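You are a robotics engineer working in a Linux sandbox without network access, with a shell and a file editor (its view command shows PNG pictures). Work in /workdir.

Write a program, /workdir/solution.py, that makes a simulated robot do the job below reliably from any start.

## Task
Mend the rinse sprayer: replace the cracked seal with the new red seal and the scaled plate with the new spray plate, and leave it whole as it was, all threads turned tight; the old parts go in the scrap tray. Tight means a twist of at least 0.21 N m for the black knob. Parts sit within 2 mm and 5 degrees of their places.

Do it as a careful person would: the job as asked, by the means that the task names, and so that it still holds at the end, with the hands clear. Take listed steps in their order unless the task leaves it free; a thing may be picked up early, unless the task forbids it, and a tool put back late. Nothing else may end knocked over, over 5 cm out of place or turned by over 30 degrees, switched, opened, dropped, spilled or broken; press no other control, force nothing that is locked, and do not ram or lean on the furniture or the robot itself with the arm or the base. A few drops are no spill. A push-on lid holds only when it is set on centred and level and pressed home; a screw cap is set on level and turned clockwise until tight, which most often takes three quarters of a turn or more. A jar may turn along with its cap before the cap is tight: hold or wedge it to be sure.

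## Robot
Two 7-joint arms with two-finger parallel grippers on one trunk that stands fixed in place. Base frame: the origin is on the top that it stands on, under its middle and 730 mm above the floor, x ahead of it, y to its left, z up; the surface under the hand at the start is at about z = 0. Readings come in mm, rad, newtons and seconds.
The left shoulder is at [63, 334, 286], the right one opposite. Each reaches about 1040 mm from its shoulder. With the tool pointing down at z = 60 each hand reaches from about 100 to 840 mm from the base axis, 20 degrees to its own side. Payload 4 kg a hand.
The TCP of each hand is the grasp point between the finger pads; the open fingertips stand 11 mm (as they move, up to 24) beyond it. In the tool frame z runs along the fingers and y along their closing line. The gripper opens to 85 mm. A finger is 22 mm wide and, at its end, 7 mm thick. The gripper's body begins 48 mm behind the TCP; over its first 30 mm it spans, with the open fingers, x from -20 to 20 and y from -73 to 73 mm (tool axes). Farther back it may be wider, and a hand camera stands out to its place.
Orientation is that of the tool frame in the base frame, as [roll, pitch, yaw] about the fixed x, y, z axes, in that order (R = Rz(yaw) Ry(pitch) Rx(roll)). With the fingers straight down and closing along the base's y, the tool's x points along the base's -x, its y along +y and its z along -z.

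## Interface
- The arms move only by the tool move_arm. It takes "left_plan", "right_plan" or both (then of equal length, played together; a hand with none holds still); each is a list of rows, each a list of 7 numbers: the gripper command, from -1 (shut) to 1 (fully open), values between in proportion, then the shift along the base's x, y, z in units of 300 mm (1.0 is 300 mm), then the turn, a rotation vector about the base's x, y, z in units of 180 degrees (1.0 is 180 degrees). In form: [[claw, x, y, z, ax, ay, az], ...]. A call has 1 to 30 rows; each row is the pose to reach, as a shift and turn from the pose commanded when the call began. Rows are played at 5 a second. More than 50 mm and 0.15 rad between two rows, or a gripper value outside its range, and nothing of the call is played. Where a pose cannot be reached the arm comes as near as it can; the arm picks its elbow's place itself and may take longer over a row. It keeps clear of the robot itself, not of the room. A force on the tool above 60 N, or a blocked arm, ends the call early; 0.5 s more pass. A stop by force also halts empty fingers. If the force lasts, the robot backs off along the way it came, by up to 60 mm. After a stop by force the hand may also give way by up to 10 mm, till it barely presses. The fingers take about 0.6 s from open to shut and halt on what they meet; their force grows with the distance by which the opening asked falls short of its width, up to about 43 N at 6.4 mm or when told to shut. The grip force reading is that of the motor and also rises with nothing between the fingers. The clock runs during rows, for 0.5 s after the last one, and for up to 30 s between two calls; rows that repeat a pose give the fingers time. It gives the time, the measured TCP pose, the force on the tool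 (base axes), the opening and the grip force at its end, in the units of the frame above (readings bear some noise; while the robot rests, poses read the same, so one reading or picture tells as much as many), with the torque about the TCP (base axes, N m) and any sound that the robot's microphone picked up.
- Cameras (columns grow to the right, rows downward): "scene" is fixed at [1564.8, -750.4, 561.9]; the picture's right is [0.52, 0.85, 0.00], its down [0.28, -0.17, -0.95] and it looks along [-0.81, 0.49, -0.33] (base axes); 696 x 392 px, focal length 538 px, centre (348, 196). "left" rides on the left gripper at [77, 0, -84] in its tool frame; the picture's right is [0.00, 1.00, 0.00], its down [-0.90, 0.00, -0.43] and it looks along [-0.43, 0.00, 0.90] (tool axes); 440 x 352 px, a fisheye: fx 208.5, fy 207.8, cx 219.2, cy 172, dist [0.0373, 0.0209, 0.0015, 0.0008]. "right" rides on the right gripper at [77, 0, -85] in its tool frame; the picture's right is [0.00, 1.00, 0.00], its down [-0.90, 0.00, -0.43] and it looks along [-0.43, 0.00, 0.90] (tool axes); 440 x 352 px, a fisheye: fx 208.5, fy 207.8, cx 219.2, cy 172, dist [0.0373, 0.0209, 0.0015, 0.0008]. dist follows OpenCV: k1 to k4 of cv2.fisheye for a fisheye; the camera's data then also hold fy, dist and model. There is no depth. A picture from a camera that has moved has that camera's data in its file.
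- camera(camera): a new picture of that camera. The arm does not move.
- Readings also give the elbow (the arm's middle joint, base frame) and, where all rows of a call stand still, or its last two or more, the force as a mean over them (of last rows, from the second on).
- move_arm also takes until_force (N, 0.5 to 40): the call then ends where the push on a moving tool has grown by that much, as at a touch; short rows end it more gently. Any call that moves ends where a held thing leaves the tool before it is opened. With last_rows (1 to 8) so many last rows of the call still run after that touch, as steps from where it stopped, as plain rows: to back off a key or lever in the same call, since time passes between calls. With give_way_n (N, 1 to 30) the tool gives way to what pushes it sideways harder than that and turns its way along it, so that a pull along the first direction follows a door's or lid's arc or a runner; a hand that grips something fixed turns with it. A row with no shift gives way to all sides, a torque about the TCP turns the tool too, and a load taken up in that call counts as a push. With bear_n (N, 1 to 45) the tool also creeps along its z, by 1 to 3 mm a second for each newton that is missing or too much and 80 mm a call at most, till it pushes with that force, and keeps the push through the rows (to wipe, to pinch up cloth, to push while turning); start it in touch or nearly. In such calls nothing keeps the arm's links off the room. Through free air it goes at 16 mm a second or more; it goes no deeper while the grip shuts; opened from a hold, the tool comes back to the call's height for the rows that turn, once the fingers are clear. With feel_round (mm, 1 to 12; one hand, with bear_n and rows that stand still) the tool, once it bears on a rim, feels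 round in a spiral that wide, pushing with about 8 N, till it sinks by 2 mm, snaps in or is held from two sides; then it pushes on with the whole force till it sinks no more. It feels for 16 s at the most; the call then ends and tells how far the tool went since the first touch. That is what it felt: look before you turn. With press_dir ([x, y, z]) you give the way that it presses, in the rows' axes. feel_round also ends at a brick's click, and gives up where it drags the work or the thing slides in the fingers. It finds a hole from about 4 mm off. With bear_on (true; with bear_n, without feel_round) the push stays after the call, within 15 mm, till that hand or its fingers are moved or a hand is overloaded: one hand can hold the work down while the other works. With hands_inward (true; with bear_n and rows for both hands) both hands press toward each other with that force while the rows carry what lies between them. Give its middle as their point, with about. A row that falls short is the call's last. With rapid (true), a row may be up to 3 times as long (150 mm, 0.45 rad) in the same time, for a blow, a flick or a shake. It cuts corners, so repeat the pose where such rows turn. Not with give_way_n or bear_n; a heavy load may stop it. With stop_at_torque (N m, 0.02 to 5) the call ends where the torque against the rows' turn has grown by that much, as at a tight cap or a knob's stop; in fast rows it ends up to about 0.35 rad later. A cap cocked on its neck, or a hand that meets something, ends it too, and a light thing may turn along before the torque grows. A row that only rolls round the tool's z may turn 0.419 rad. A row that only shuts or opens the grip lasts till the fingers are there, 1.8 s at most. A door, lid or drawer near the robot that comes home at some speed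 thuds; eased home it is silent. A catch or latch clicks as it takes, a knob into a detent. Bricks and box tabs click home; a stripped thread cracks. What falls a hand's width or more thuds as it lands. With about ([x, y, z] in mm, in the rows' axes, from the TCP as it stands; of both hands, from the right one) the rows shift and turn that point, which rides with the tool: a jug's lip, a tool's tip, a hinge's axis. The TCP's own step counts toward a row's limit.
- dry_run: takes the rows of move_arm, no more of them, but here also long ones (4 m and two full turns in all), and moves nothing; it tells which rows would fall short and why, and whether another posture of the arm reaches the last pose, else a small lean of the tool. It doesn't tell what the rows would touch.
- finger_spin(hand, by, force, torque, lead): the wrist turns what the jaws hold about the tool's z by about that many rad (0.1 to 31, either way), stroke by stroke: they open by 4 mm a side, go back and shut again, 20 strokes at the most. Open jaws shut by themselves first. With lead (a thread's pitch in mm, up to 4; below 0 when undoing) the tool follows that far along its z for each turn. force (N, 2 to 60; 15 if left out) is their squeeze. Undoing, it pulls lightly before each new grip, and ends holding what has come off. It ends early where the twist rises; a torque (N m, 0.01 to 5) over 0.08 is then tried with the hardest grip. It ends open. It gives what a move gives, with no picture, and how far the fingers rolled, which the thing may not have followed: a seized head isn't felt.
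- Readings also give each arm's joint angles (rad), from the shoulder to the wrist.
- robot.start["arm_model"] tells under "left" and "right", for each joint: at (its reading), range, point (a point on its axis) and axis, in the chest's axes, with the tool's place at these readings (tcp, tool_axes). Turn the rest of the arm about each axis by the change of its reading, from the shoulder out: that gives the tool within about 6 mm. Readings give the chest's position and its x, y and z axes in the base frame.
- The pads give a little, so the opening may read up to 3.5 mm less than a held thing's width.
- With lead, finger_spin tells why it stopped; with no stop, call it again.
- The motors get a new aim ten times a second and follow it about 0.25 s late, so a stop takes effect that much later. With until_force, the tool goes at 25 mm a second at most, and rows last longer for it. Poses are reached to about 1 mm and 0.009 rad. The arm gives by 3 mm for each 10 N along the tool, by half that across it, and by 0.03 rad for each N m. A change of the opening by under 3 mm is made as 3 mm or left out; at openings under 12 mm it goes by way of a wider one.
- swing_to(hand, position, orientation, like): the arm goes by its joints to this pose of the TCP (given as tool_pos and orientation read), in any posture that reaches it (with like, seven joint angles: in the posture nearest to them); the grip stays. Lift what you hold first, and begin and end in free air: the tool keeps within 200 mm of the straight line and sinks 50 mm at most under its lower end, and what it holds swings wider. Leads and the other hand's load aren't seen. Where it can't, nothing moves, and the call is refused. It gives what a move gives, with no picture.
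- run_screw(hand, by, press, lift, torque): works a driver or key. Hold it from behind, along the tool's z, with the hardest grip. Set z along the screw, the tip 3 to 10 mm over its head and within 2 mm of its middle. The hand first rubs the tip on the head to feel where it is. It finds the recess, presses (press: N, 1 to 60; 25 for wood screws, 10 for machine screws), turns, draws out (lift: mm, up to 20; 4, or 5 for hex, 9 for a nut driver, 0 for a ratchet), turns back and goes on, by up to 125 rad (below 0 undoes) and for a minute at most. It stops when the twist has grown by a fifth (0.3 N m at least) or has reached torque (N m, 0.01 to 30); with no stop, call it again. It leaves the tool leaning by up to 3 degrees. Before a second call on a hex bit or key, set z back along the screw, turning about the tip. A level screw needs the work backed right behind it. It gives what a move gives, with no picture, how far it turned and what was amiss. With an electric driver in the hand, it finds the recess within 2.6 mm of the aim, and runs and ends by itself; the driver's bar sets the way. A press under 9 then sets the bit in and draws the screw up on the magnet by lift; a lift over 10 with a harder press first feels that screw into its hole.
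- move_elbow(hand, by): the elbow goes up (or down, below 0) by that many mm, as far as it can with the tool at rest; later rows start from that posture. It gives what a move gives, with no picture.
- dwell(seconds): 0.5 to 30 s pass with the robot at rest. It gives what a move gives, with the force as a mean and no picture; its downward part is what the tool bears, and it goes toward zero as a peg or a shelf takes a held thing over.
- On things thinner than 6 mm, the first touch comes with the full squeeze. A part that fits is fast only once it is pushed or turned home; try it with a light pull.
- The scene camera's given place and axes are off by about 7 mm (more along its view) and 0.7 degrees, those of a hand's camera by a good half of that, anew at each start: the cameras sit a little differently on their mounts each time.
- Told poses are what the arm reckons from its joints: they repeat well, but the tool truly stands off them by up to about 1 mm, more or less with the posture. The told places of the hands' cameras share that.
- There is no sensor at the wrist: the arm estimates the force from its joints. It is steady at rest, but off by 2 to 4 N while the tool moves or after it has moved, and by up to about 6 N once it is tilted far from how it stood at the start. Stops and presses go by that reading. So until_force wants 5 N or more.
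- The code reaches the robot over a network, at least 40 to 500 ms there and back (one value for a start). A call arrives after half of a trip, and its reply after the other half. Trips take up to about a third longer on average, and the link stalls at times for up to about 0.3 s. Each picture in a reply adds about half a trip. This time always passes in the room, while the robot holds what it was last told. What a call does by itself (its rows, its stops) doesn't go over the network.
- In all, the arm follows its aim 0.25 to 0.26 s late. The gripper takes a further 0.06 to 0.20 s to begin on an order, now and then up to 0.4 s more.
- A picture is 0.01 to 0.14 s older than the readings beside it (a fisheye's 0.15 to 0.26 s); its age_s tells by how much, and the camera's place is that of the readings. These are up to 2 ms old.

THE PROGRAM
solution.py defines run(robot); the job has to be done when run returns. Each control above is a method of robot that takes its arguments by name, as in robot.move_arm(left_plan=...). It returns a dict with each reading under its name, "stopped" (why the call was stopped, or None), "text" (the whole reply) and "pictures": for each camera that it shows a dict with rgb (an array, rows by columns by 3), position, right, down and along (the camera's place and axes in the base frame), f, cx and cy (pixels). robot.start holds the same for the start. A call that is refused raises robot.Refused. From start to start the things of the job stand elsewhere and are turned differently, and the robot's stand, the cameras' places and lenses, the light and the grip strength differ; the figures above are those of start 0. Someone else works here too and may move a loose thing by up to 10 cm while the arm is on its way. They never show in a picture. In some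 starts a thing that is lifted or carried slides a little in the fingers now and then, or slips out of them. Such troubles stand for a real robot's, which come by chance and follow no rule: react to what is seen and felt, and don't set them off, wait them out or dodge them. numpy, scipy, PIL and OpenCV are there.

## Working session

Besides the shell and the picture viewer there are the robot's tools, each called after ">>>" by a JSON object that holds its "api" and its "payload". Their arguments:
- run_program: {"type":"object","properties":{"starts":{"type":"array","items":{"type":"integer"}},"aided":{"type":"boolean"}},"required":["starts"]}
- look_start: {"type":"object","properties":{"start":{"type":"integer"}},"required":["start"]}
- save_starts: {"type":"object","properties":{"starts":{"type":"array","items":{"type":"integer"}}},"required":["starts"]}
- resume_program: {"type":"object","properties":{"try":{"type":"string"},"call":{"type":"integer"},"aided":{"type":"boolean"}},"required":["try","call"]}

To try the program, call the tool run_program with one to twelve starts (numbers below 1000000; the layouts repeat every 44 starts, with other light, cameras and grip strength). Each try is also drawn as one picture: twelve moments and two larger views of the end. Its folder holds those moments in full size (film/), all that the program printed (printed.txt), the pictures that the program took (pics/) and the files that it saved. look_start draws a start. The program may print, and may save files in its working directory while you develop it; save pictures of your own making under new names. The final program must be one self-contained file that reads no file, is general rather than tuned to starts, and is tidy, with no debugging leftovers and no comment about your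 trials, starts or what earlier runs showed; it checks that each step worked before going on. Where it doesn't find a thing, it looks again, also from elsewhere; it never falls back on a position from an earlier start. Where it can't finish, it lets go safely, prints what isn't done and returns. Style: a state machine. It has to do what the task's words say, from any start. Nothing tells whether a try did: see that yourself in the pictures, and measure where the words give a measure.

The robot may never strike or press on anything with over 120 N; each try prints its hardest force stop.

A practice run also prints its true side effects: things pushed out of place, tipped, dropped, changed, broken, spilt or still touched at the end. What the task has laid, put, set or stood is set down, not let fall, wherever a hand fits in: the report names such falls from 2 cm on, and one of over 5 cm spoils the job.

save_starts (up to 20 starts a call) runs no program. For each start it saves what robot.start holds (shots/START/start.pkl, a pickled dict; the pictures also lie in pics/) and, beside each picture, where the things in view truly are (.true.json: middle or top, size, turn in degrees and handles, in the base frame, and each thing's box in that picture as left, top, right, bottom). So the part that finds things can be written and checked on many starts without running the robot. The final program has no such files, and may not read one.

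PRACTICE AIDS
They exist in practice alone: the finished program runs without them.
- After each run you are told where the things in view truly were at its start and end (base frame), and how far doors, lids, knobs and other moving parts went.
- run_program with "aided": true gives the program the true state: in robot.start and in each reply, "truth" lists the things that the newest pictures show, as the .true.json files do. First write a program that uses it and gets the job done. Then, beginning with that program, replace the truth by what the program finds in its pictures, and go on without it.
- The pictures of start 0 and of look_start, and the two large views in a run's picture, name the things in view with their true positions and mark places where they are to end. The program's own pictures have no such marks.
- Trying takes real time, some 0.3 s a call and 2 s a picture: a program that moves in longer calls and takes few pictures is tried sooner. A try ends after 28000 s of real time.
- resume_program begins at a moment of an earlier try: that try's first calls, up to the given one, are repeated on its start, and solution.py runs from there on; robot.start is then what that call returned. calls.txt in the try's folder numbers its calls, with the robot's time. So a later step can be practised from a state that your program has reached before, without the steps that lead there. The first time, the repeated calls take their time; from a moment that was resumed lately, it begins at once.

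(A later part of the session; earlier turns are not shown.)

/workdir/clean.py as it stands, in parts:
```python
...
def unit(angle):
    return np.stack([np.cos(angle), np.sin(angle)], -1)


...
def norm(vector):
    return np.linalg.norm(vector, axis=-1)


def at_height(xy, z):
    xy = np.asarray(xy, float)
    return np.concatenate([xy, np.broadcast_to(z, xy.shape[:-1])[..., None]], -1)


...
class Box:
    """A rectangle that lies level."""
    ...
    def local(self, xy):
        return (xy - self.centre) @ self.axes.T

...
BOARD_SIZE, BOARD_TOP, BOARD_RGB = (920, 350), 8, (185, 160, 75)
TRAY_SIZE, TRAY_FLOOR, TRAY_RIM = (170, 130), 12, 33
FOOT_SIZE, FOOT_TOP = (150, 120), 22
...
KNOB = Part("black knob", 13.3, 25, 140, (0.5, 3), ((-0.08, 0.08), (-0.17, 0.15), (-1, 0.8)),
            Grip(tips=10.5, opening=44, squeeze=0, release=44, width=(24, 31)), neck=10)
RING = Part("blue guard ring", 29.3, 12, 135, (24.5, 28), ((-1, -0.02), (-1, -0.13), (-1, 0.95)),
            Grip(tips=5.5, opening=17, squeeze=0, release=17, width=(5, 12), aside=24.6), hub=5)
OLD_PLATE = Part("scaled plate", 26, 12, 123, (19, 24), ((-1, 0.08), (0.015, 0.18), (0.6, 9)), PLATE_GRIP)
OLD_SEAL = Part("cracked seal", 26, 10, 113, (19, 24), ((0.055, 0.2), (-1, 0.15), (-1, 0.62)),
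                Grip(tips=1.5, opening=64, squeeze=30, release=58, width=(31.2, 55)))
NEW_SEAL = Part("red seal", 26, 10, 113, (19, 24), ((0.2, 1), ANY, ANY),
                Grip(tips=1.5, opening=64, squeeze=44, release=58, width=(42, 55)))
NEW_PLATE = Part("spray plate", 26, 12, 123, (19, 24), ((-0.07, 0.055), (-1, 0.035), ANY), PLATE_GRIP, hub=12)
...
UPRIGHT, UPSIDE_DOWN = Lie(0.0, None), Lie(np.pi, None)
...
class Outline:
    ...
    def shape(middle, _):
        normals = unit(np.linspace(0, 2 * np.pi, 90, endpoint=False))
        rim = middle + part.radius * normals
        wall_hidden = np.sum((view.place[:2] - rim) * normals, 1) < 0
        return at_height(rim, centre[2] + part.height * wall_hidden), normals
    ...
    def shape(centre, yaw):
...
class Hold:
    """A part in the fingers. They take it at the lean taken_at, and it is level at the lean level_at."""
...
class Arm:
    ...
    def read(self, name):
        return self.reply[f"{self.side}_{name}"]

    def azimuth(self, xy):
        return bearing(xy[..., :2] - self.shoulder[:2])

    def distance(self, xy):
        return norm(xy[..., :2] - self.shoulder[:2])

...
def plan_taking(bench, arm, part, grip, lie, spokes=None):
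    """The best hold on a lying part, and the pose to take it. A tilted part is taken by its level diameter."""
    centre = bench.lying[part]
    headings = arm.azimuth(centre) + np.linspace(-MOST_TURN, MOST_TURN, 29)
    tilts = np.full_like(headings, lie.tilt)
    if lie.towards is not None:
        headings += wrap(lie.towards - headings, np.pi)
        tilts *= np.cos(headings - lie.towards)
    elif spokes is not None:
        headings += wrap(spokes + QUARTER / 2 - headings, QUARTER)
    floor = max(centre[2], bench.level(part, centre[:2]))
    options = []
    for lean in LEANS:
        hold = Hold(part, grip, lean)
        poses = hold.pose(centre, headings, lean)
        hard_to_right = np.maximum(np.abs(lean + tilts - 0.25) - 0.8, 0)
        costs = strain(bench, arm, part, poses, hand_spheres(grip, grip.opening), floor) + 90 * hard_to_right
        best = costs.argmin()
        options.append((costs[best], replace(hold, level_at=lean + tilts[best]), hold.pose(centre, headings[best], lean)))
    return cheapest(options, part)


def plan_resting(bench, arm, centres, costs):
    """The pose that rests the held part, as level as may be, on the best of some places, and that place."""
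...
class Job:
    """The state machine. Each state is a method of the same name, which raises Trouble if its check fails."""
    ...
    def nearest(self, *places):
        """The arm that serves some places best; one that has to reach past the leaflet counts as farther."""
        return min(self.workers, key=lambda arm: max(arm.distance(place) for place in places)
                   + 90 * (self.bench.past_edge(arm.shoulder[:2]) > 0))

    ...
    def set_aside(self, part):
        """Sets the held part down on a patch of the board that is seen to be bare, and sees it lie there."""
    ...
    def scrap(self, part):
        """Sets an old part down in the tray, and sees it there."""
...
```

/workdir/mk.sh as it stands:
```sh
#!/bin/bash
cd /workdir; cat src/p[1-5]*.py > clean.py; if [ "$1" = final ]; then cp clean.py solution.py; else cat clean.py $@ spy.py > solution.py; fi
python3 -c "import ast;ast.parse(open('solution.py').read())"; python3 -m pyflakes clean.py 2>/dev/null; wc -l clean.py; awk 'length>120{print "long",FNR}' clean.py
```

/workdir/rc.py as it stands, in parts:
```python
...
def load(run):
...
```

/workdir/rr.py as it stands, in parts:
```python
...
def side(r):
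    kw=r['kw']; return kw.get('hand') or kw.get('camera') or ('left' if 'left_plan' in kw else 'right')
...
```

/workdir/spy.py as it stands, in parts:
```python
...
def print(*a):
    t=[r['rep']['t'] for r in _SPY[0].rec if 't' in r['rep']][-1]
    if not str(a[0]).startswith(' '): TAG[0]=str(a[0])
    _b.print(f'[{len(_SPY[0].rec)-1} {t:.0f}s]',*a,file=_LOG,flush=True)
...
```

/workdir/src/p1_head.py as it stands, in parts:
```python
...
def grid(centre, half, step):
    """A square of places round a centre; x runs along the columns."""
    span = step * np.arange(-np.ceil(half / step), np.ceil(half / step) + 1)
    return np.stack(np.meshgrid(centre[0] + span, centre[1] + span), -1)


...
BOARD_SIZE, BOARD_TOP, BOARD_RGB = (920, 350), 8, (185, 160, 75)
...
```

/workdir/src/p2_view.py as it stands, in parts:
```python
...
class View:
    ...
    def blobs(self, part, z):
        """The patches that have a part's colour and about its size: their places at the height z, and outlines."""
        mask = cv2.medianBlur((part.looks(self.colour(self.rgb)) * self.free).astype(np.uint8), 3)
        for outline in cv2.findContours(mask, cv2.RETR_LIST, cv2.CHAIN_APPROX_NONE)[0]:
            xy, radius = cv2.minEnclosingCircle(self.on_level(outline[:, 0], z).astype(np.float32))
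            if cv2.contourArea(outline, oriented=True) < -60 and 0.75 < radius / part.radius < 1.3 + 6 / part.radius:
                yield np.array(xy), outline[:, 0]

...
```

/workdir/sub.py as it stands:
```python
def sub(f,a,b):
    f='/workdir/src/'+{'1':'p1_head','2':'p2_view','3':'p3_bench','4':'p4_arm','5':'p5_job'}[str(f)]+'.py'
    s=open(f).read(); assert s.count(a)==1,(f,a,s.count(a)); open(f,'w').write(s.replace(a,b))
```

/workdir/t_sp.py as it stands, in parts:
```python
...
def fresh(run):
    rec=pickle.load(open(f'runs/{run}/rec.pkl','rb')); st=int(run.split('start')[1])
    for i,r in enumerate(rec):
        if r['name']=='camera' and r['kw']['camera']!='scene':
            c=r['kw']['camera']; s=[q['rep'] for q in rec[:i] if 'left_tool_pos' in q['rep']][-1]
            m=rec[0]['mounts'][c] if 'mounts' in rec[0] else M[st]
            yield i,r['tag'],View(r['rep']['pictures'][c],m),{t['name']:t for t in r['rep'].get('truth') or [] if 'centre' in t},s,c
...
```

```bash
cd /workdir; cat src/p5_job.py
```

```text
# ---------------------------------------------------------------- the job

State = Enum("State", "SURVEY CALIBRATE UNSCREW LIFT_OFF SEARCH EXAMINE FETCH SET_ASIDE SCRAP FIT TIGHTEN INSPECT")

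STEPS = [(State.SURVEY, None), (State.CALIBRATE, None),
         (State.SET_ASIDE, KNOB), (State.SET_ASIDE, RING), (State.SCRAP, OLD_PLATE), (State.SCRAP, OLD_SEAL),
         (State.FIT, NEW_SEAL), (State.FIT, NEW_PLATE), (State.FIT, RING), (State.FIT, KNOB),
         (State.TIGHTEN, KNOB), (State.INSPECT, None)]
MOST_STATES = 80


def describe(state, part):
    return state.name.lower().replace("_", " ") + (f": {part.name}" if part else "")


class Job:
    """The state machine. Each state is a method of the same name, which raises Trouble if its check fails."""

    def __init__(self, robot):
        self.robot = robot
        self.arms = [Arm(robot, "left"), Arm(robot, "right")]
        self.workers = self.arms    # those whose cameras can be trusted
        self.arm = self.arms[0]     # the one at work
        self.bench = Bench()
        self.steps = list(STEPS)
        self.on_stud = {OLD_SEAL, OLD_PLATE, RING, KNOB}
        self.knob_gap = 0.0         # of the knob on the stud, from its seat
        self.lost = {}              # part: the place where it was last known to be
        self.unsure = set()         # parts that fell, or may not be level and right way up for another reason
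        self.lie = None             # of the unsure part that has just been examined

    def run(self):
        for _ in range(MOST_STATES):
            step, part = self.steps[0]
            state = self.next_state(step, part)
            print(describe(state, part))
            try:
                getattr(self, state.name.lower())(part)
                if state is step:
                    self.steps.pop(0)
            except (Trouble, self.robot.Refused) as trouble:
                print(f"  {trouble}")
                self.recover()
            if not self.steps:
                break
        self.leave()

    def next_state(self, step, part):
        """The step itself, or the state that has to come before it."""
        if step not in (State.SET_ASIDE, State.SCRAP, State.FIT):
            return step
        if self.arm.hold:
            true = part not in self.unsure and self.arm.hold.taken_at == 0
            fit_to_go = true if step is State.FIT else abs(self.arm.hold.level_at) < STEEP
            return step if fit_to_go else State.SET_ASIDE
        if part in self.on_stud:
            return State.UNSCREW if part is KNOB else State.LIFT_OFF
        if part in self.lost:
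            return State.SEARCH
        if part in self.unsure:
            return State.FETCH if self.lie else State.EXAMINE
        return step if step is State.SCRAP and self.bench.in_tray(part) else State.FETCH

    def recover(self):
        """Notes a part that is gone, and brings the hand up."""
        arm = self.arm
        try:
            if arm.hold and not arm.holds():
                self.lose(arm.hold.part, arm.pose.place)
                arm.let_go()
            arm.rise()
            if abs(arm.aim.lean) > STEEP and not arm.hold:
                arm.unfold()
        except (Trouble, self.robot.Refused) as trouble:
            print(f"  {trouble}")

    def leave(self):
        """Sets down what is still held, takes the hands away and tells what is left undone."""
        for _ in range(3):
            try:
                if self.arm.hold:
                    self.set_aside(self.arm.hold.part)
                self.arm.park()
                break
            except (Trouble, self.robot.Refused) as trouble:
                print(f"  {trouble}")
                self.recover()
        print("Not done: " + "; ".join(describe(*step) for step in self.steps) if self.steps
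              else "The sprayer is mended.")

    # ---- what the states share

    def lose(self, part, place):
        self.on_stud.discard(part)
        self.bench.lying.pop(part, None)
        self.lost[part] = place[:2]
        self.unsure.add(part)

    def nearest(self, *places):
        """The arm that serves some places best; one that has to reach past the leaflet counts as farther."""
        return min(self.workers, key=lambda arm: max(arm.distance(place) for place in places)
                   + 90 * (self.bench.past_edge(arm.shoulder[:2]) > 0))

    def take_arm(self, *places):
        """Gives the work to the nearest arm, unless the one at work holds something."""
        arm = self.arm if self.arm.hold else self.nearest(*places)
        if arm is not self.arm:
            self.arm.park()
            self.arm = arm
        return arm

    def look_along_board(self, place, z, behind=0):
        """Takes a picture from above a place, with the board's length across it."""
        turn = wrap(self.bench.board.yaw + QUARTER - self.arm.azimuth(place), np.pi)
        return self.arm.look_down(place, z, turn, behind)

    def look_at(self, name, locate, find):
        """Looks straight down on a thing, from elsewhere if it isn't seen, and again if it has been moved."""
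        for z, turn in ((SAFE, 0), (SAFE, 0), (300, 0.8), (SAFE, 0), (300, -0.8), (SAFE, 0)):
            place = locate()
            view = self.arm.look_down(place, z, turn)
            if find(view, place) and norm(locate() - place) < 15 and z == SAFE:
                return view
        raise Trouble(f"the {name} is not seen")

    def look_at_sprayer(self):
        bench = self.bench
        return self.look_at("sprayer", lambda: bench.foot.centre, lambda view, near: bench.find_foot(view, near, 130))

    def look_at_tray(self):
        bench = self.bench
        return self.look_at("tray", lambda: bench.tray.centre, lambda view, near: bench.find_tray(view, near, 130))

    def look_at_part(self, part):
        bench = self.bench
        try:
            return self.look_at(part.name, lambda: bench.lying[part][:2],
                                lambda view, near: bench.find_part(view, part, near, 130))
        except Trouble:
            self.lose(part, bench.lying[part])
            raise

    def look_at_stud(self, part):
        """Sees that a part is the uppermost on the stud."""
        view = self.look_at_sprayer()
        if not view.shows(part, self.bench.seat(part)):
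            self.lose(part, self.bench.foot.centre)
            raise Trouble(f"the {part.name} is not on the stud")
        return view

    def look_in_tray(self, part):
        """Sees that a part lies in the tray."""
        bench = self.bench
        self.take_arm(bench.tray.centre)
        if not bench.find_part(self.look_at_tray(), part, bench.tray.centre, 110):
            self.look_at_part(part)
        if not bench.in_tray(part):
            raise Trouble(f"the {part.name} is not in the tray")

    def spokes(self, view, centre):
        """How far the guard ring, near centre, is turned from standing square with the sprayer's foot."""
        centre = at_height(fit_part(view, RING, centre).centre, centre[2])
        return wrap(spoke_yaw(view, centre) - self.bench.foot.yaw, QUARTER)

    def pose_at_seat(self, part, spokes=0.0):
        """The pose that has a part on its seat; the ring is held between two spokes."""
        foot = self.bench.foot
        heading = self.arm.azimuth(foot.centre)
        if part is RING:
            heading += wrap(foot.yaw + spokes + QUARTER / 2 - heading, QUARTER)
        return Hold(part, part.grip).pose(self.bench.seat(part), heading).raised(self.knob_gap * (part is KNOB))

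    def reach_round(self, part, pose):
        """Lowers the open fingers round a part on the stud."""
        arm, bench = self.arm, self.bench
        arm.opening = part.grip.opening
        arm.go_over(pose)
        if arm.feel(pose, force=8, pace=3):
            raise Trouble(f"the fingers met something above the {part.name}")
        view = arm.look()
        foot = fit_box(view, -view.yellow, bench.foot, FOOT_TOP, 6, 9)
        if foot.support < 0.25 or norm(foot.centre - bench.foot.centre) > 4:
            raise Trouble("the sprayer has been moved")

    def lift(self, part):
        """Draws the held part off the stud."""
        arm = self.arm
        if arm.feel(arm.aim.raised(SAFE - arm.aim.place[2]), force=14, pace=2.5):
            arm.let_go()
            raise Trouble(f"the {part.name} is caught on the stud")
        arm.check_hold()
        self.on_stud.discard(part)

    def feel_hub(self, part):
        """The height at which the shut fingers meet a lying part at its axis."""
        arm, centre = self.arm, self.bench.lying[part]
        pose = Pose(centre + fingertips(0) * UP, arm.azimuth(centre))
        arm.opening = 0
        arm.go_over(pose)
        arm.move(pose.raised(28))
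        arm.feel(pose, force=6, pace=1.2)
        height = arm.pose.place[2] - pose.place[2]
        arm.rise()
        return height

    def set_down(self, centres, costs):
        """Rests the held part on the best of some places."""
        arm, part = self.arm, self.arm.hold.part
        pose, centre = plan_resting(self.bench, arm, centres, costs)
        arm.go_over(pose)
        arm.move(pose.raised(35))
        arm.check_hold()
        if arm.feel(pose.raised(16), force=6, pace=3):
            raise Trouble(f"something is in the way of the {part.name}")
        arm.feel(pose.raised(-8), force=6, pace=1.2)
        arm.let_go()
        self.bench.lying[part] = centre
        if abs(pose.lean) > STEEP:
            arm.set_fingers(85)
            arm.unfold()

    # ---- the states

    def survey(self, _):
        """Finds the board, and on it the sprayer, the tray and the new parts."""
        bench, robot = self.bench, self.robot
        views = [View(picture) for picture in robot.start["pictures"].values()]
        for arm in self.arms:
            arm.unfold()
        if not bench.find_board(views):
            views.append(View(robot.camera(camera="scene")["pictures"]["scene"]))
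            for arm in self.arms:
                views.append(arm.look_down(np.array([520, 100 * arm.sign]), 400))
                arm.park()
            if not bench.find_board(views):
                raise Trouble("the board is not seen")
        bench.foot, bench.tray, bench.lying = None, None, {}
        for along in (0, -250, 250):
            place = bench.board.world((along, 0))
            self.take_arm(place)
            view = self.look_along_board(place, 350, behind=-50)
            if along == 0:
                bench.fit_board(view)
            if (bench.foot or bench.find_sprayer(view)) and (bench.tray or bench.find_tray(view, place, 700)):
                if all([part in bench.lying or bench.find_part(view, part, bench.board.centre, 480)
                        for part in (NEW_SEAL, NEW_PLATE)]):
                    return
        raise Trouble("the sprayer, the tray or a new part is not seen")

    def calibrate(self, _):
        """Learns how the camera of each arm that is needed sits on its hand."""
        bench = self.bench
        self.workers = self.arms
        ends = [bench.foot.centre, bench.tray.centre, *bench.lying.values()]
        needed = {self.nearest(bench.foot.centre, end) for end in ends}
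        for arm in sorted(needed, key=lambda arm: (arm is not self.arm, arm.side)):
            self.workers = [arm]
            self.take_arm(bench.foot.centre)
            self.look_at_sprayer()
            views = [arm.look_down(bench.foot.centre, z, turn, behind) for z, turn, behind in
                     ((195, 1.6, 0), (195, 0.6, -77), (310, 0, -60), (270, -0.6, 0), (195, -1.6, 0))]
            mount, misfit = find_mount(views, bench.foot)
            if misfit > 0.9:
                raise Trouble(f"the {arm.side} camera's pictures of the sprayer don't agree")
            arm.mount = mount
        self.workers = [arm for arm in self.arms if arm in needed]

    def unscrew(self, knob):
        """Turns the knob until it is free, and lifts it off."""
        arm = self.take_arm(self.bench.foot.centre)
        self.look_at_stud(knob)
        self.reach_round(knob, self.pose_at_seat(knob))
        for _ in range(4):
            self.knob_gap = min(self.knob_gap - arm.spin(-20), THREAD)
            if arm.opening == knob.grip.squeeze:
                self.knob_gap, arm.hold = THREAD, Hold(knob, knob.grip)
                self.lift(knob)
                return
        raise Trouble("the knob does not come off")

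    def lift_off(self, part):
        """Takes the uppermost part off the stud."""
        bench = self.bench
        self.take_arm(bench.foot.centre, *[bench.tray.centre] * (self.steps[0][0] is State.SCRAP))
        view = self.look_at_stud(part)
        self.reach_round(part, self.pose_at_seat(part, self.spokes(view, bench.seat(part)) if part is RING else 0))
        self.arm.close_on(Hold(part, part.grip))
        self.lift(part)

    def search(self, part):
        """Looks for a lost part on the stud, round its last place and all along the board."""
        bench = self.bench
        self.take_arm(bench.foot.centre)
        if self.look_at_sprayer().shows(part, bench.seat(part)):
            self.on_stud.add(part)
            self.unsure.discard(part)
            del self.lost[part]
            return
        places = [self.lost[part]] + [bench.board.world((along, across)) for along, across in
                                      ((-100, 90), (-330, 0), (-100, -90), (100, -90), (330, 0), (100, 90))]
        for place in places:
            view = self.take_arm(place).look_down(place, 250)
            if bench.find_part(view, part, place, 300) or bench.find_fallen(view, part):
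                del self.lost[part]
                return
        raise Trouble(f"the {part.name} is not found")

    def examine(self, part):
        """Learns how an unsure part lies: its tilt from three pictures and, where it lies free, its side by touch."""
        bench = self.bench
        near = bench.lying[part] + part.middle * UP
        arm = self.take_arm(near)
        views = [self.look_along_board(near[:2] + along * bench.board.axes[0], SAFE) for along in (-170, 0, 170)]
        middle, lie = fit_lie(views, part, near, bench.level(part, near[:2]))
        if lie:
            level = bench.level(part, middle[:2])
            if lie is not UPRIGHT or middle[2] > level + part.middle + 8:
                underside = max(middle[2] - part.middle - 3, level + 2 - part.grip.tips)
                bench.lying[part], self.lie = at_height(middle[:2], underside), lie
                return
        self.look_at_part(part)
        centre = bench.lying[part]
        lies_free = bench.room(centre, BOARD_TOP, part) > part.radius + 15 and abs(arm.distance(centre) - 475) < 190
        if not lies_free or (part is KNOB and not lie):
            self.lie = UPRIGHT
        elif part.hub and abs(self.feel_hub(part) - part.hub) > 3.5:
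            self.lie = UPSIDE_DOWN
        else:
            self.unsure.discard(part)

    def fetch(self, part):
        """Picks up a loose part."""
        bench, scrapping = self.bench, self.steps[0][0] is State.SCRAP
        lie, self.lie = self.lie, None
        grip, spokes = RING_ACROSS if part is RING and lie else part.grip, None
        if lie:
            arm = self.arm
            if scrapping and bench.in_tray(part):
                self.unsure.discard(part)  # it may stay there if the fingers don't get at it
        else:
            arm = self.take_arm(bench.lying[part], (bench.tray if scrapping else bench.foot).centre)
            view = self.look_at_part(part)
            spokes = spoke_yaw(view, bench.lying[part]) if part is RING else None
        hold, pose = plan_taking(bench, arm, part, grip, lie or UPRIGHT, spokes)
        arm.opening = grip.opening
        arm.go_over(pose)
        arm.move(pose.raised(35))
        if arm.feel(pose, force=7, pace=2.5):
            raise Trouble(f"the fingers met something above the {part.name}")
        if not lie:
            centre = bench.lying[part]
            places = grid(centre, 60, 2)
            score = circles(arm.look(), places, centre[2] + part.height, part.radius)
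            if score[norm(places - centre[:2]) < 4.5].max() < max(0.85 * score.max(), 0.4):
                raise Trouble(f"the {part.name} is not between the fingers")
        arm.close_on(hold)
        del bench.lying[part]
        arm.rise(SAFE + part.radius * (part in self.unsure))
        arm.check_hold()

    def set_aside(self, part):
        """Sets the held part down on a patch of the board that is seen to be bare, and sees it lie there."""
        places, costs = self.bench.patches(part)
        costs += 0.01 * self.arm.distance(places) + np.maximum(np.abs(self.arm.distance(places) - 475) - 165, 0)
        view = self.arm.look_down(places[costs.argmin()], SAFE + part.radius)
        patch = grid((0, 0), part.radius + 18, 5).reshape(-1, 2)
        patch = patch[norm(patch) < part.radius + 18]
        bare = (view.sample(view.board, places[:, None] + patch, BOARD_TOP) > 0).mean(1) > 0.98
        if not bare.any():
            raise Trouble("no bare patch of the board is seen")
        self.set_down(at_height(places[bare], BOARD_TOP), costs[bare])
        if part not in self.unsure:
            self.look_at_part(part)

    def scrap(self, part):
        """Sets an old part down in the tray, and sees it there."""
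        bench = self.bench
        if self.arm.hold:
            view = self.look_at_tray()
            if part is OLD_SEAL:
                bench.find_part(view, OLD_PLATE, bench.tray.centre, 110)
            slots = grid((0, 0), 54, 6).reshape(-1, 2)
            places = bench.tray.world(slots)
            room = bench.room(at_height(places, TRAY_FLOOR), TRAY_FLOOR, part) - part.radius
            free = (room > 4) & (bench.tray.outside(places) < 0)
            costs = 2 * np.maximum(10 - room, 0)
            if part is OLD_PLATE:
                costs -= np.abs(slots) @ (0.4, 0.9)  # a corner, which leaves room for the seal
            self.set_down(at_height(places[free], TRAY_FLOOR), costs[free])
            self.unsure.discard(part)
        self.look_in_tray(part)

    def fit(self, part):
        """Lowers the held part over the stud, on to its seat or, the knob, on to its thread."""
        bench, arm = self.bench, self.arm
        view = self.look_at_sprayer()
        askew = 0.0
        if part is RING:
            held = arm.pose.place + arm.hold.offset @ arm.pose.axes - part.middle * UP
            askew = wrap(self.spokes(view, held) + bench.foot.yaw + QUARTER / 2 - arm.pose.heading, QUARTER)
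        seated = self.pose_at_seat(part, -askew)
        arm.go_over(seated)
        arm.move(seated.raised(STUD_TOP + 8 - part.seat - THREAD * (part is KNOB)))
        arm.check_hold()
        for _ in range(3):
            arm.feel(arm.aim.raised(seated.place[2] - 5 - arm.aim.place[2]), force=6, pace=1.5)
            if arm.pose.place[2] < seated.place[2] + 5:
                break
            arm.feel_round(*((6, 3) if part is RING else (10, 4)))
        if arm.pose.place[2] > seated.place[2] + 5:
            self.unsure.add(part)
            raise Trouble(f"the {part.name} does not go on the stud")
        arm.check_hold()
        if part in (NEW_SEAL, NEW_PLATE):
            arm.feel(arm.aim.raised(-8), force=12, pace=1)
        self.on_stud.add(part)
        if part is KNOB:
            arm.hold = None
            return
        arm.let_go()
        view = self.look_at_stud(part)
        if part is RING and abs(self.spokes(view, bench.seat(part))) > np.radians(3):
            raise Trouble("the ring's spokes are not square with the foot")

    def tighten(self, knob):
        """Screws the knob down until it takes the twist and turns no further."""
        arm = self.arm
        if arm.opening != knob.grip.squeeze:
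            self.look_at_sprayer()
            self.reach_round(knob, self.pose_at_seat(knob))
        for _ in range(6):
            travel = arm.spin(20, torque=TIGHT)
            self.knob_gap = max(self.knob_gap - travel, 0)
            if travel < 0.1 and "torque" in (arm.reply["stopped"] or ""):
                if self.knob_gap < 1.7:
                    return
                break
        self.steps.insert(0, (State.FIT, knob))
        raise Trouble("the knob does not come tight on its seat")

    def inspect(self, _):
        """Sees that the sprayer is whole and the old parts are still in the tray."""
        bench = self.bench
        view = self.look_at_sprayer()
        if not view.shows(KNOB, bench.seat(KNOB)) or abs(self.spokes(view, bench.seat(RING))) > np.radians(4.2):
            self.steps[:0] = [(State.SET_ASIDE, KNOB), (State.FIT, RING), (State.FIT, KNOB), (State.TIGHTEN, KNOB)]
            raise Trouble("the knob or the ring is out of place")
        for part in (OLD_PLATE, OLD_SEAL):
            try:
                self.look_in_tray(part)
            except Trouble:
                self.steps.insert(0, (State.SCRAP, part))
                raise


def run(robot):
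    Job(robot).run()
```

```bash
cd /workdir; cat spy.py; cat sub.py; cat t_sp.py; cat t_plan.py; cat tr.sh lg.sh
```

```text
# ---- development wrapper: records every call, picture and truth ----
import builtins as _b, pickle as _pk, time as _tm, traceback as _tb
_LOG=open('log.txt','w')
class _Spy:
    def __init__(s,r):
        s._r=r; s.Refused=r.Refused; s.rec=[]; s.start=s._note('start',{},r.start)
    def _note(s,name,kw,rep):
        s.rec.append(dict(name=name,kw={k:v for k,v in kw.items()},rep={k:v for k,v in rep.items() if k!='text' or name in('finger_spin','swing_to')},tag=TAG[0]))
        return rep
    def __getattr__(s,n):
        f=getattr(s._r,n)
        return lambda **kw: s._note(n,kw,f(**kw))
TAG=['']; _SPY=[None]
def print(*a):
    t=[r['rep']['t'] for r in _SPY[0].rec if 't' in r['rep']][-1]
    if not str(a[0]).startswith(' '): TAG[0]=str(a[0])
    _b.print(f'[{len(_SPY[0].rec)-1} {t:.0f}s]',*a,file=_LOG,flush=True)
_rec=Job.recover; _NT=[0]
def _rec2(s):
    _rec(s); _NT[0]+=1
    if _NT[0]>=8: raise SystemExit('too many troubles')
Job.recover=_rec2
_run=run; _init=Job.__init__; _JOB=[None]
def _init2(s,r): _init(s,r); _JOB[0]=s
Job.__init__=_init2
def run(robot):
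    _SPY[0]=sp=_Spy(robot)
    try: _run(sp)
    except SystemExit as e: print(' ABORT',e)
    except Exception:
        print(_tb.format_exc()); raise
    finally:
        sp.rec[0]['mounts']={a.side:a.mount for a in _JOB[0].arms}
        _pk.dump(sp.rec,open('rec.pkl','wb'))
        _b.print(open('log.txt').read().strip().split('\n')[-1][:200])
def sub(f,a,b):
    f='/workdir/src/'+{'1':'p1_head','2':'p2_view','3':'p3_bench','4':'p4_arm','5':'p5_job'}[str(f)]+'.py'
    s=open(f).read(); assert s.count(a)==1,(f,a,s.count(a)); open(f,'w').write(s.replace(a,b))
exec(''.join(open(f'src/{f}.py').read() for f in('p1_head','p2_view','p3_bench','p4_arm')))
import pickle,glob,collections,sys
M=pickle.load(open('mounts.pkl','rb'))
def fresh(run):
    rec=pickle.load(open(f'runs/{run}/rec.pkl','rb')); st=int(run.split('start')[1])
    for i,r in enumerate(rec):
        if r['name']=='camera' and r['kw']['camera']!='scene':
            c=r['kw']['camera']; s=[q['rep'] for q in rec[:i] if 'left_tool_pos' in q['rep']][-1]
            m=rec[0]['mounts'][c] if 'mounts' in rec[0] else M[st]
            yield i,r['tag'],View(r['rep']['pictures'][c],m),{t['name']:t for t in r['rep'].get('truth') or [] if 'centre' in t},s,c
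if __name__=='__main__':
  E=collections.defaultdict(list)
  for f in sorted(glob.glob('runs/01[1-9]*/rec.pkl')):
    run=f.split('/')[1]; n=collections.Counter()
    for i,tag,v,T,s,h in fresh(run):
        t=T.get('blue guard ring')
        if not t or t['tilt']>8: continue
        c=np.array(t['centre'],float)-[0,0,6]; tcp=np.array(s[h+'_tool_pos']); held=s[h+'_gripper_force']>5 and s[h+'_grip_width']<12
        if held:
            ax=Rotation.from_euler('xyz',s[h+'_orientation']).as_matrix().T
            c=tcp+np.array([0,24.6,29.4])@ax; k='held'
            if c[2]<150 or norm(c[:2]-t['centre'][:2])>10: continue
        elif norm(v.place[:2]-c[:2])>12 or v.place[2]>300: continue
        elif c[2]>100:
            kn=T.get('black knob'); k='knob' if kn and kn['centre'][2]>100 and norm(np.array(kn['centre'][:2])-c[:2])<5 else 'seat'
            if c[2]>137: continue
            k+=' new' if T.get('spray plate',{'centre':[0,0,0]})['centre'][2]>100 else ' old'
        else: k='lying'
        n[k]+=1
        if n[k]>3: continue
        c[:2]=fit_part(v,RING,c).centre
        E[k].append((np.degrees(wrap(spoke_yaw(v,c)-np.radians(t['yaw']),QUARTER)),run[-3:],i))
  for k,a in sorted(E.items()): x=[r[0] for r in a]; print(k,len(a),np.round([np.mean(x),np.std(x),min(x),max(x)],1),max(a,key=lambda r:abs(r[0]))[1:])
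import pickle,json,time
exec(open('clean.py').read())
np.set_printoptions(precision=0,suppress=True,linewidth=200)
def truth(st):
    T={}
    for c in('scene','left','right'):
        j=json.load(open(f'shots/{st}/pics/000_{c}.true.json')); j=j if isinstance(j,list) else j.get('things') or list(j.values())[0]
        T.update({t['name']:t for t in j})
    return T
xy=lambda t:np.array((t.get('centre') or t['top'])[:2],float)
class R: pass
for st in range(44):
    T=truth(st); r=R(); r.start=pickle.load(open(f'shots/{st}/start.pkl','rb')); j=Job(r); b=j.bench
    yaw=np.radians(T['scrap tray']['yaw']); b.tray=Box(xy(T['scrap tray']),yaw,TRAY_SIZE); b.board=Box(b.tray.centre+300*unit(yaw),yaw,BOARD_SIZE)
    b.leaflet_side=np.sign(b.board.local(xy(T['sprayer leaflet']))[1]); b.foot=Box(xy(T['rinse sprayer']),np.radians(T['rinse sprayer']['yaw']),FOOT_SIZE)
    for p in(NEW_SEAL,NEW_PLATE):
        if p.name in T: b.lying[p]=at_height(xy(T[p.name]),8)
    o=[st,round(np.degrees(yaw))]; t0=time.time()
    def sd(part,centres,costs):
        pose,c=best_pose(b,j.arm,part,centres,costs,0.0); b.lying[part]=c
        o.append(f"{part.name.split()[-1][:2]}:{j.arm.side[0]}{j.arm.distance(c):.0f}/{norm(c[:2]-(b.tray if part in(OLD_PLATE,OLD_SEAL) else b.foot).centre):.0f}/t{pose.heading-j.arm.azimuth(c):.1f}/l{pose.lean}")
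    j.set_down=sd; j.look_at_sprayer=j.look_at_tray=lambda:None; j.look_at_part=lambda p:None; b.find_part=lambda *a:True; j.take_arm=lambda *a:None
    class V:
        board=None
        def sample(s,im,p,z): return np.ones(p.shape[:2])
    for a in j.arms: a.look_down=lambda *k:V()
    try:
        j.arm=j.nearest(b.foot.centre); j.set_aside(KNOB); j.set_aside(RING)
        j.arm=j.nearest(b.foot.centre,b.tray.centre)
        for p in(OLD_PLATE,OLD_SEAL): j.arm.part=p; j.scrap(p); j.arm.part=None
        for p in(NEW_SEAL,NEW_PLATE):
            if p not in b.lying: continue
            a=j.nearest(b.lying[p],b.foot.centre); pose,c=best_pose(b,a,p,b.lying.pop(p)[None]); o.append(f"{p.name[:3]}:{a.side[0]}{a.distance(c):.0f}/t{pose.heading-a.azimuth(c):.1f}/l{pose.lean}")
    except Trouble as e: o.append(str(e))
    print(*o,'%.1fs'%(time.time()-t0))
#!/bin/bash
# troubles of a batch: each trouble with the state before it
for d in runs/$1_*; do echo -n "${d#runs/}: "; awk '/\]  +[^ ]/ && $0 ~ /\]   /{print p " =>" substr($0,index($0,"]")+2)} {p=$0}' $d/log.txt | sed 's/blue guard ring/ring/g; s/black knob/knob/g; s/the //g; s/ [0-9]*s\]/]/' | cut -c1-100 | head -${2:-5} | tr '\n' ';' | sed 's/  */ /g'; echo; done
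#!/bin/bash
# lg.sh run [head]
sed 's/blue guard ring/ring/g; s/black knob/knob/g; s/the //g' runs/$1/log.txt | cut -c1-110 | head -${2:-60} | tr '\n' ' ' | sed 's/  */ /g'; echo
```

```bash
cd /workdir; cp -r src old/v15; python3 - <<'E'
from sub import sub
sub(4,"""        best = costs.argmin()
        options.append((costs[best], replace(hold, level_at=lean + tilts[best]), hold.pose(centre, headings[best], lean)))""","""        way = costs.argmin()
        options.append((costs[way], replace(hold, level_at=lean + tilts[way]), hold.pose(centre, headings[way], lean)))""")
s=open('spy.py').read()
s=s.replace("if _NT[0]>=8: raise SystemExit('too many troubles')","if _NT[0]>=MAXT[0] or [r['rep']['t'] for r in _SPY[0].rec if 't' in r['rep']][-1]>MAXT[1]: raise SystemExit('too many troubles')")
s=s.replace("TAG=['']; _SPY=[None]","TAG=['']; _SPY=[None]; MAXT=globals().get('MAXT',(5,1300))")
open('spy.py','w').write(s)
E
./mk.sh
cat > t_plan.py <<'E'
import pickle,json,time
exec(open('clean.py').read())
np.set_printoptions(precision=0,suppress=True,linewidth=200)
def truth(st):
    T={}
    for c in('scene','left','right'):
        j=json.load(open(f'shots/{st}/pics/000_{c}.true.json')); j=j if isinstance(j,list) else j.get('things') or list(j.values())[0]
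        T.update({t['name']:t for t in j})
    return T
xy=lambda t:np.array((t.get('centre') or t['top'])[:2],float)
class R: pass
def setup(st):
    T=truth(st); r=R(); r.start=pickle.load(open(f'shots/{st}/start.pkl','rb')); j=Job(r); b=j.bench
    yaw=np.radians(T['scrap tray']['yaw']); b.tray=Box(xy(T['scrap tray']),yaw,TRAY_SIZE); b.board=Box(b.tray.centre+300*unit(yaw),yaw,BOARD_SIZE)
    b.leaflet_side=np.sign(b.board.local(xy(T['sprayer leaflet']))[1]); b.foot=Box(xy(T['rinse sprayer']),np.radians(T['rinse sprayer']['yaw']),FOOT_SIZE)
    for p in(NEW_SEAL,NEW_PLATE):
        if p.name in T: b.lying[p]=at_height(xy(T[p.name]),8)
    return j,b,yaw
if __name__=='__main__':
  for st in range(44):
    j,b,yaw=setup(st)
    o=[st,round(np.degrees(yaw))]; t0=time.time()
    def sd(centres,costs):
        part=j.arm.hold.part
        pose,c=plan_resting(b,j.arm,centres,costs); b.lying[part]=c; j.arm.hold=None
        o.append(f"{part.name.split()[-1][:2]}:{j.arm.side[0]}{j.arm.distance(c):.0f}/{norm(c[:2]-(b.tray if part in(OLD_PLATE,OLD_SEAL) else b.foot).centre):.0f}/t{pose.heading-j.arm.azimuth(c):.1f}/l{pose.lean}")
    j.set_down=sd; j.look_at_sprayer=j.look_at_tray=lambda:None; j.look_at_part=j.look_in_tray=lambda p:None; b.find_part=lambda *a:True; j.take_arm=lambda *a:None
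    class V:
        board=None
        def sample(s,im,p,z): return np.ones(p.shape[:2])
    for a in j.arms: a.look_down=lambda *k:V()
    try:
        j.arm=j.nearest(b.foot.centre)
        for p in(KNOB,RING): j.arm.hold=Hold(p,p.grip); j.set_aside(p)
        j.arm=j.nearest(b.foot.centre,b.tray.centre)
        for p in(OLD_PLATE,OLD_SEAL): j.arm.hold=Hold(p,p.grip); j.scrap(p)
        for p in(NEW_SEAL,NEW_PLATE,RING,KNOB):
            if p not in b.lying: continue
            a=j.nearest(b.lying[p],b.foot.centre); h,pose=plan_taking(b,a,p,p.grip,UPRIGHT,0.3 if p is RING else None); c=b.lying.pop(p)
            if pose.lean or abs(pose.heading-a.azimuth(c))>1: o.append(f"{p.name[:3]}:{a.side[0]}{a.distance(c):.0f}/t{pose.heading-a.azimuth(c):.1f}/l{pose.lean}")
    except Trouble as e: o.append(str(e))
    print(*o,'%.1fs'%(time.time()-t0))
E
python3 - < t_plan.py 2>&1 | tail -50
```

```text
1301 clean.py
0 0 kn:r497/181/t0.0/l0.0 ri:r434/168/t0.3/l0.0 pl:r304/27/t0.9/l0.0 se:r303/47/t0.9/l0.0 red:r824/t0.0/l0.55 2.1s
1 -180 kn:l390/184/t0.0/l0.0 ri:l628/119/t-0.2/l0.0 pl:l802/46/t-0.3/l0.42 se:l857/19/t0.0/l0.55 2.5s
2 90 kn:l580/148/t0.0/l0.0 ri:l639/176/t0.0/l0.0 pl:r465/27/t0.0/l0.0 se:r442/42/t-1.3/l0.0 2.4s
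3 45 kn:r486/176/t0.0/l0.0 ri:r470/153/t0.0/l0.0 pl:r315/27/t-1.4/l0.0 se:r366/42/t0.5/l0.0 red:r780/t0.0/l0.3 blu:r470/t2.1/l0.0 2.3s
4 45 kn:r487/173/t0.0/l0.0 ri:r629/131/t0.0/l0.0 pl:r332/38/t-0.9/l0.0 se:r306/31/t-1.6/l0.0 red:r780/t0.0/l0.3 2.6s
5 90 kn:r622/149/t0.0/l0.0 ri:r579/183/t0.0/l0.0 pl:r465/27/t0.0/l0.0 se:r442/42/t-1.3/l0.0 2.6s
6 -180 kn:l479/141/t0.0/l0.0 ri:l353/272/t0.0/l0.0 pl:l802/46/t-0.3/l0.42 se:l857/19/t0.0/l0.55 2.4s
7 90 kn:r360/166/t0.0/l0.0 ri:r520/200/t0.0/l0.0 pl:r458/27/t0.0/l0.0 se:r436/42/t1.3/l0.0 2.5s
8 90 kn:r407/119/t-0.6/l0.0 ri:r578/173/t0.0/l0.0 pl:r461/27/t-0.2/l0.0 se:r442/42/t-1.4/l0.0 2.3s
9 90 kn:l333/173/t0.0/l0.0 ri:l481/180/t0.0/l0.0 pl:r476/27/t-0.3/l0.0 se:r467/42/t1.6/l0.0 2.3s
10 -180 kn:l598/143/t0.0/l0.0 ri:l318/224/t0.3/l0.0 pl:l802/46/t-0.3/l0.42 se:l857/19/t0.0/l0.55 2.6s
11 90 kn:r635/141/t0.0/l0.0 ri:r638/243/t0.0/l0.0 pl:r465/27/t0.0/l0.0 se:r442/42/t-1.3/l0.0 2.4s
12 90 kn:l340/171/t0.0/l0.0 ri:l613/185/t0.0/l0.0 pl:r463/27/t-0.2/l0.0 se:r448/42/t-1.4/l0.0 2.2s
13 -180 kn:l543/120/t-0.3/l0.0 ri:l318/270/t0.0/l0.0 pl:l835/46/t-0.3/l0.55 se:l891/18/t0.0/l0.68 2.4s
14 -180 kn:l449/179/t0.0/l0.0 ri:l312/302/t0.2/l0.0 pl:l812/46/t-0.2/l0.42 se:l860/17/t0.0/l0.55 2.5s
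15 0 kn:r401/151/t0.0/l0.0 ri:r616/168/t0.0/l0.0 pl:r306/30/t0.8/l0.0 se:r298/47/t0.9/l0.0 spr:r729/t0.0/l0.17 2.3s
16 180 kn:l480/154/t0.2/l0.0 ri:l361/260/t0.0/l0.0 pl:l796/46/t-0.3/l0.42 se:l852/18/t0.0/l0.55 2.4s
17 -180 kn:l445/177/t0.0/l0.0 ri:l315/310/t0.0/l0.0 pl:l820/49/t0.0/l0.42 se:l886/19/t0.0/l0.68 2.6s
18 89 kn:r518/156/t0.0/l0.0 ri:r636/210/t0.0/l0.0 pl:r455/27/t0.0/l0.0 se:r433/42/t1.3/l0.0 2.3s
19 89 kn:l472/149/t0.0/l0.0 ri:l555/178/t0.0/l0.0 pl:r456/27/t0.0/l0.0 se:r436/42/t-1.4/l0.0 2.3s
20 90 kn:l406/155/t0.0/l0.0 ri:l491/222/t0.0/l0.0 pl:r465/27/t0.0/l0.0 se:r442/42/t-1.3/l0.0 2.4s
21 90 kn:l571/148/t0.0/l0.0 ri:l635/140/t0.0/l0.0 pl:r468/27/t-0.2/l0.0 se:r455/42/t0.9/l0.0 2.3s
22 90 kn:l486/141/t0.0/l0.0 ri:l488/172/t0.0/l0.0 pl:r465/27/t0.0/l0.0 se:r442/42/t-1.3/l0.0 2.3s
23 90 kn:r357/148/t0.0/l0.0 ri:r449/172/t0.0/l0.0 pl:r466/27/t0.0/l0.0 se:r446/42/t1.4/l0.0 2.3s
24 0 kn:r550/136/t0.0/l0.0 ri:r431/174/t0.0/l0.0 pl:r305/27/t0.9/l0.0 se:r340/42/t-0.2/l0.0 red:r768/t0.0/l0.3 spr:r712/t0.0/l0.17 2.3s
25 90 kn:l350/187/t0.0/l0.0 ri:l559/184/t0.0/l0.0 pl:r461/27/t0.0/l0.0 se:r440/42/t-1.4/l0.0 2.2s
26 90 kn:r557/137/t0.0/l0.0 ri:r571/177/t0.0/l0.0 pl:r465/27/t0.0/l0.0 se:r442/42/t-1.3/l0.0 2.4s
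27 180 kn:l557/146/t0.0/l0.0 ri:l407/173/t0.0/l0.0 pl:l802/46/t-0.3/l0.42 se:l857/19/t0.0/l0.55 blu:l407/t1.4/l0.0 2.5s
28 89 kn:r369/165/t0.0/l0.0 ri:r542/173/t0.0/l0.0 pl:r455/27/t0.0/l0.0 se:r424/42/t-1.1/l0.0 2.0s
29 45 kn:l586/138/t0.0/l0.0 ri:l581/247/t0.0/l0.0 pl:r311/27/t-1.4/l0.0 se:r333/47/t1.1/l0.0 2.3s
30 -180 kn:l532/169/t0.0/l0.0 ri:l387/179/t0.0/l0.0 pl:l802/46/t-0.3/l0.42 se:l857/19/t0.0/l0.55 red:l260/t0.0/l-0.17 2.4s
31 90 kn:l371/167/t0.0/l0.0 ri:l614/149/t0.0/l0.0 pl:r455/27/t0.0/l0.0 se:r434/42/t-1.4/l0.0 2.2s
32 45 kn:r631/135/t0.0/l0.0 ri:r476/140/t0.2/l0.0 pl:r316/27/t-1.4/l0.0 se:r296/31/t-1.6/l0.0 2.3s
33 0 kn:r578/138/t0.0/l0.0 ri:r457/186/t0.0/l0.0 pl:r307/27/t0.9/l0.0 se:r342/42/t-0.2/l0.0 red:r709/t0.0/l0.17 2.4s
34 90 kn:r599/124/t0.0/l0.0 ri:r637/159/t0.0/l0.0 pl:r465/27/t0.0/l0.0 se:r442/42/t-1.3/l0.0 2.2s
35 90 kn:r501/140/t0.0/l0.0 ri:r604/193/t0.0/l0.0 pl:r465/27/t0.0/l0.0 se:r442/42/t-1.3/l0.0 2.6s
36 -180 kn:l385/158/t0.0/l0.0 ri:l612/155/t0.0/l0.0 pl:l802/46/t-0.3/l0.42 se:l857/19/t0.0/l0.55 2.7s
37 45 kn:r468/181/t0.0/l0.0 ri:r454/165/t0.0/l0.0 pl:r321/27/t-1.4/l0.0 se:r300/31/t-1.6/l0.0 blu:r454/t-1.0/l0.0 2.3s
38 180 kn:l415/174/t0.0/l0.0 ri:l635/173/t0.0/l0.0 pl:l802/46/t-0.3/l0.42 se:l857/19/t0.0/l0.55 2.5s
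39 0 kn:r599/148/t0.0/l0.0 ri:r465/124/t0.0/l0.0 pl:r304/27/t0.9/l0.0 se:r303/47/t0.9/l0.0 red:r800/t0.0/l0.42 2.3s
40 90 kn:l467/153/t0.0/l0.0 ri:l484/176/t0.0/l0.0 pl:r481/27/t-0.2/l0.0 se:r471/42/t0.9/l0.0 2.3s
41 91 kn:r565/178/t0.0/l0.0 ri:r630/172/t0.0/l0.0 pl:r461/27/t0.0/l0.0 se:r434/42/t-1.3/l0.0 2.4s
42 180 kn:l629/147/t0.0/l0.0 ri:l415/205/t0.0/l0.0 pl:l802/46/t-0.3/l0.42 se:l857/19/t0.0/l0.55 2.6s
43 -180 kn:l501/186/t0.0/l0.0 ri:l394/261/t0.0/l0.0 pl:l812/46/t-0.2/l0.42 se:l860/17/t0.0/l0.55 2.4s
```

```bash
cd /workdir; cat > t_lie.py <<'E'
src=open('t_sp.py').read().split("if __name__")[0]; exec(src)
PARTS=[KNOB,RING,OLD_PLATE,OLD_SEAL,NEW_SEAL,NEW_PLATE]
names=set()
stat=collections.defaultdict(list); false=collections.Counter(); fl=collections.defaultdict(list)
for f in sorted(glob.glob('runs/01[1-4]*/rec.pkl'))[::2]:
    run=f.split('/')[1]; n=0
    for i,tag,v,T,s,h in fresh(run):
        if v.place[2]<280 or v.place[2]>345: continue
        n+=1
        if n>40: break
        for p in PARTS:
            t=T.get(p.name) or T.get('new '+p.name)
            B=[xy for xy,_ in v.blobs(p,BOARD_TOP+p.middle)]
            c=np.array(t['centre'],float) if t else None
            if t and c[2]<40 and v.sample(v.free,c[None,None,:2]+grid((0,0),35,10),c[2]).min()>0.99:
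                d=min([norm(xy-c[:2]) for xy in B],default=99); stat[p.name].append((d,run,i))
            for xy in B:
                if all(norm(xy-np.array(q['centre'][:2]))>15 for k,q in T.items() if k==p.name):
                    k=min(T,key=lambda k:norm(xy-np.array(T[k]['centre'][:2]))) if T else None
                    dd=norm(xy-np.array(T[k]['centre'][:2])) if k else 999
                    key=(p.name,k if dd<30 else 'other'); false[key]+=1; fl[key].append((run,i,np.round(xy)))
        names|=set(T)
print(names)
for k,a in stat.items(): d=np.array([x[0] for x in a]); print(k,len(d),'miss',(d>15).sum(),'med',np.median(d).round(1),[x[1:] for x in a if x[0]>15][:4])
for k,n in false.items(): print(k,n,fl[k][:2])
E
time python3 - < t_lie.py 2>&1 | cut -c1-250 | tail -40
```

```text
('black knob', 'blue guard ring') 148 [('011_start45', 121, array([425., 320.])), ('011_start45', 146, array([404., 322.]))]
('black knob', 'cracked seal') 55 [('011_start45', 121, array([878., 212.])), ('011_start45', 206, array([879., 217.]))]
('spray plate', 'blue guard ring') 104 [('011_start45', 121, array([417., 331.])), ('011_start45', 146, array([419., 329.]))]
('blue guard ring', 'other') 224 [('011_start45', 146, array([379., 862.])), ('011_start45', 146, array([407., -93.]))]
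('scaled plate', 'spray plate') 44 [('011_start45', 146, array([431., 149.])), ('011_start49', 144, array([414., 136.]))]
('scaled plate', 'other') 66 [('011_start45', 146, array([450., -81.])), ('011_start49', 120, array([369., -68.]))]
('scaled plate', 'black knob') 1 [('011_start45', 157, array([471., 250.]))]
('scaled plate', 'rinse sprayer') 37 [('011_start45', 157, array([630., 269.])), ('011_start52', 88, array([474.,  -8.]))]
('spray plate', 'other') 185 [('011_start45', 181, array([489., 313.])), ('011_start45', 194, array([846., 147.]))]
('scaled plate', 'cracked seal') 4 [('011_start49', 88, array([448.,   0.])), ('011_start56', 88, array([419., 104.]))]
('blue guard ring', 'rinse sprayer') 12 [('011_start49', 120, array([434.,   3.])), ('011_start49', 144, array([442.,   3.]))]
('cracked seal', 'rinse sprayer') 16 [('011_start52', 8, array([462., -10.])), ('012_start45', 61, array([610., 266.]))]
('scaled plate', 'blue guard ring') 3 [('011_start52', 61, array([506., -11.])), ('012_start69', 127, array([514.,  67.]))]
('spray plate', 'yellow prep board') 8 [('011_start52', 61, array([476.,  26.])), ('011_start64', 205, array([486.,  20.]))]
('spray plate', 'cracked seal') 4 [('011_start52', 88, array([484., -10.])), ('011_start52', 99, array([484., -10.]))]
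('black knob', 'rinse sprayer') 9 [('011_start52', 190, array([456.,   6.])), ('011_start73', 145, array([434.,  90.]))]
('scaled plate', 'yellow prep board') 4 [('011_start52', 206, array([466.,  58.])), ('011_start56', 180, array([497.,  92.]))]
('blue guard ring', 'spray plate') 16 [('011_start56', 8, array([593., 353.])), ('011_start56', 88, array([594., 353.]))]
('black knob', 'teal prep board') 4 [('011_start56', 69, array([444., 102.])), ('011_start56', 120, array([433., 102.]))]
('scaled plate', 'scaled plate') 10 [('011_start56', 69, array([399.,  86.])), ('013_start48', 182, array([ 312., -136.]))]
('blue guard ring', 'blue guard ring') 1 [('011_start56', 120, array([ 455., -209.]))]
('black knob', 'scaled plate') 2 [('011_start56', 169, array([ 479., -192.])), ('011_start56', 169, array([ 472., -169.]))]
('scaled plate', 'teal prep board') 5 [('011_start56', 205, array([428., 105.])), ('014_start90', 8, array([455.,  21.]))]
('spray plate', 'red seal') 3 [('011_start64', 155, array([464.,  73.])), ('014_start103', 124, array([ 563., -173.]))]
('black knob', 'yellow prep board') 6 [('011_start64', 205, array([484.,  25.])), ('014_start94', 57, array([567., 189.]))]
('black knob', 'sprayer leaflet') 10 [('011_start73', 170, array([228., 274.])), ('013_start45', 115, array([ 526., -152.]))]
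('black knob', 'scrap tray') 1 [('011_start73', 170, array([ 276., -125.]))]
('cracked seal', 'blue guard ring') 4 [('012_start45', 97, array([612., 265.])), ('012_start69', 60, array([466.,  80.]))]
('cracked seal', 'cracked seal') 1 [('013_start45', 95, array([854., 226.]))]
('cracked seal', 'yellow prep board') 7 [('014_start103', 8, array([ 596., -171.])), ('014_start88', 20, array([ 636., -212.]))]
('blue guard ring', 'yellow prep board') 2 [('014_start103', 57, array([ 596., -216.])), ('014_start103', 166, array([ 581., -192.]))]
('blue guard ring', 'scaled plate') 1 [('014_start103', 77, array([ 220., -209.]))]
('scaled plate', 'brown carton right bottom flap') 2 [('014_start88', 8, array([ 736., -236.])), ('014_start94', 126, array([455., 211.]))]
('cracked seal', 'brown carton back bottom flap') 1 [('014_start88', 41, array([ 680., -225.]))]
('spray plate', 'brown carton right bottom flap') 3 [('014_start88', 113, array([ 715., -233.])), ('014_start88', 115, array([ 717., -232.]))]
('blue guard ring', 'brown carton back bottom flap') 1 [('014_start88', 146, array([ 697., -204.]))]
('blue guard ring', 'teal prep board') 3 [('014_start90', 47, array([416.,  -0.])), ('014_start90', 56, array([413.,  -1.]))]
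('spray plate', 'teal prep board') 2 [('014_start90', 58, array([410.,   9.])), ('014_start90', 58, array([454.,  20.]))]
('blue guard ring', 'cracked seal') 1 [('014_start90', 85, array([414.,  40.]))]
('scaled plate', 'red seal') 1 [('014_start92', 150, array([526.,  64.]))]
real	0m27.814s
user	0m24.861s
sys	0m2.559s
```

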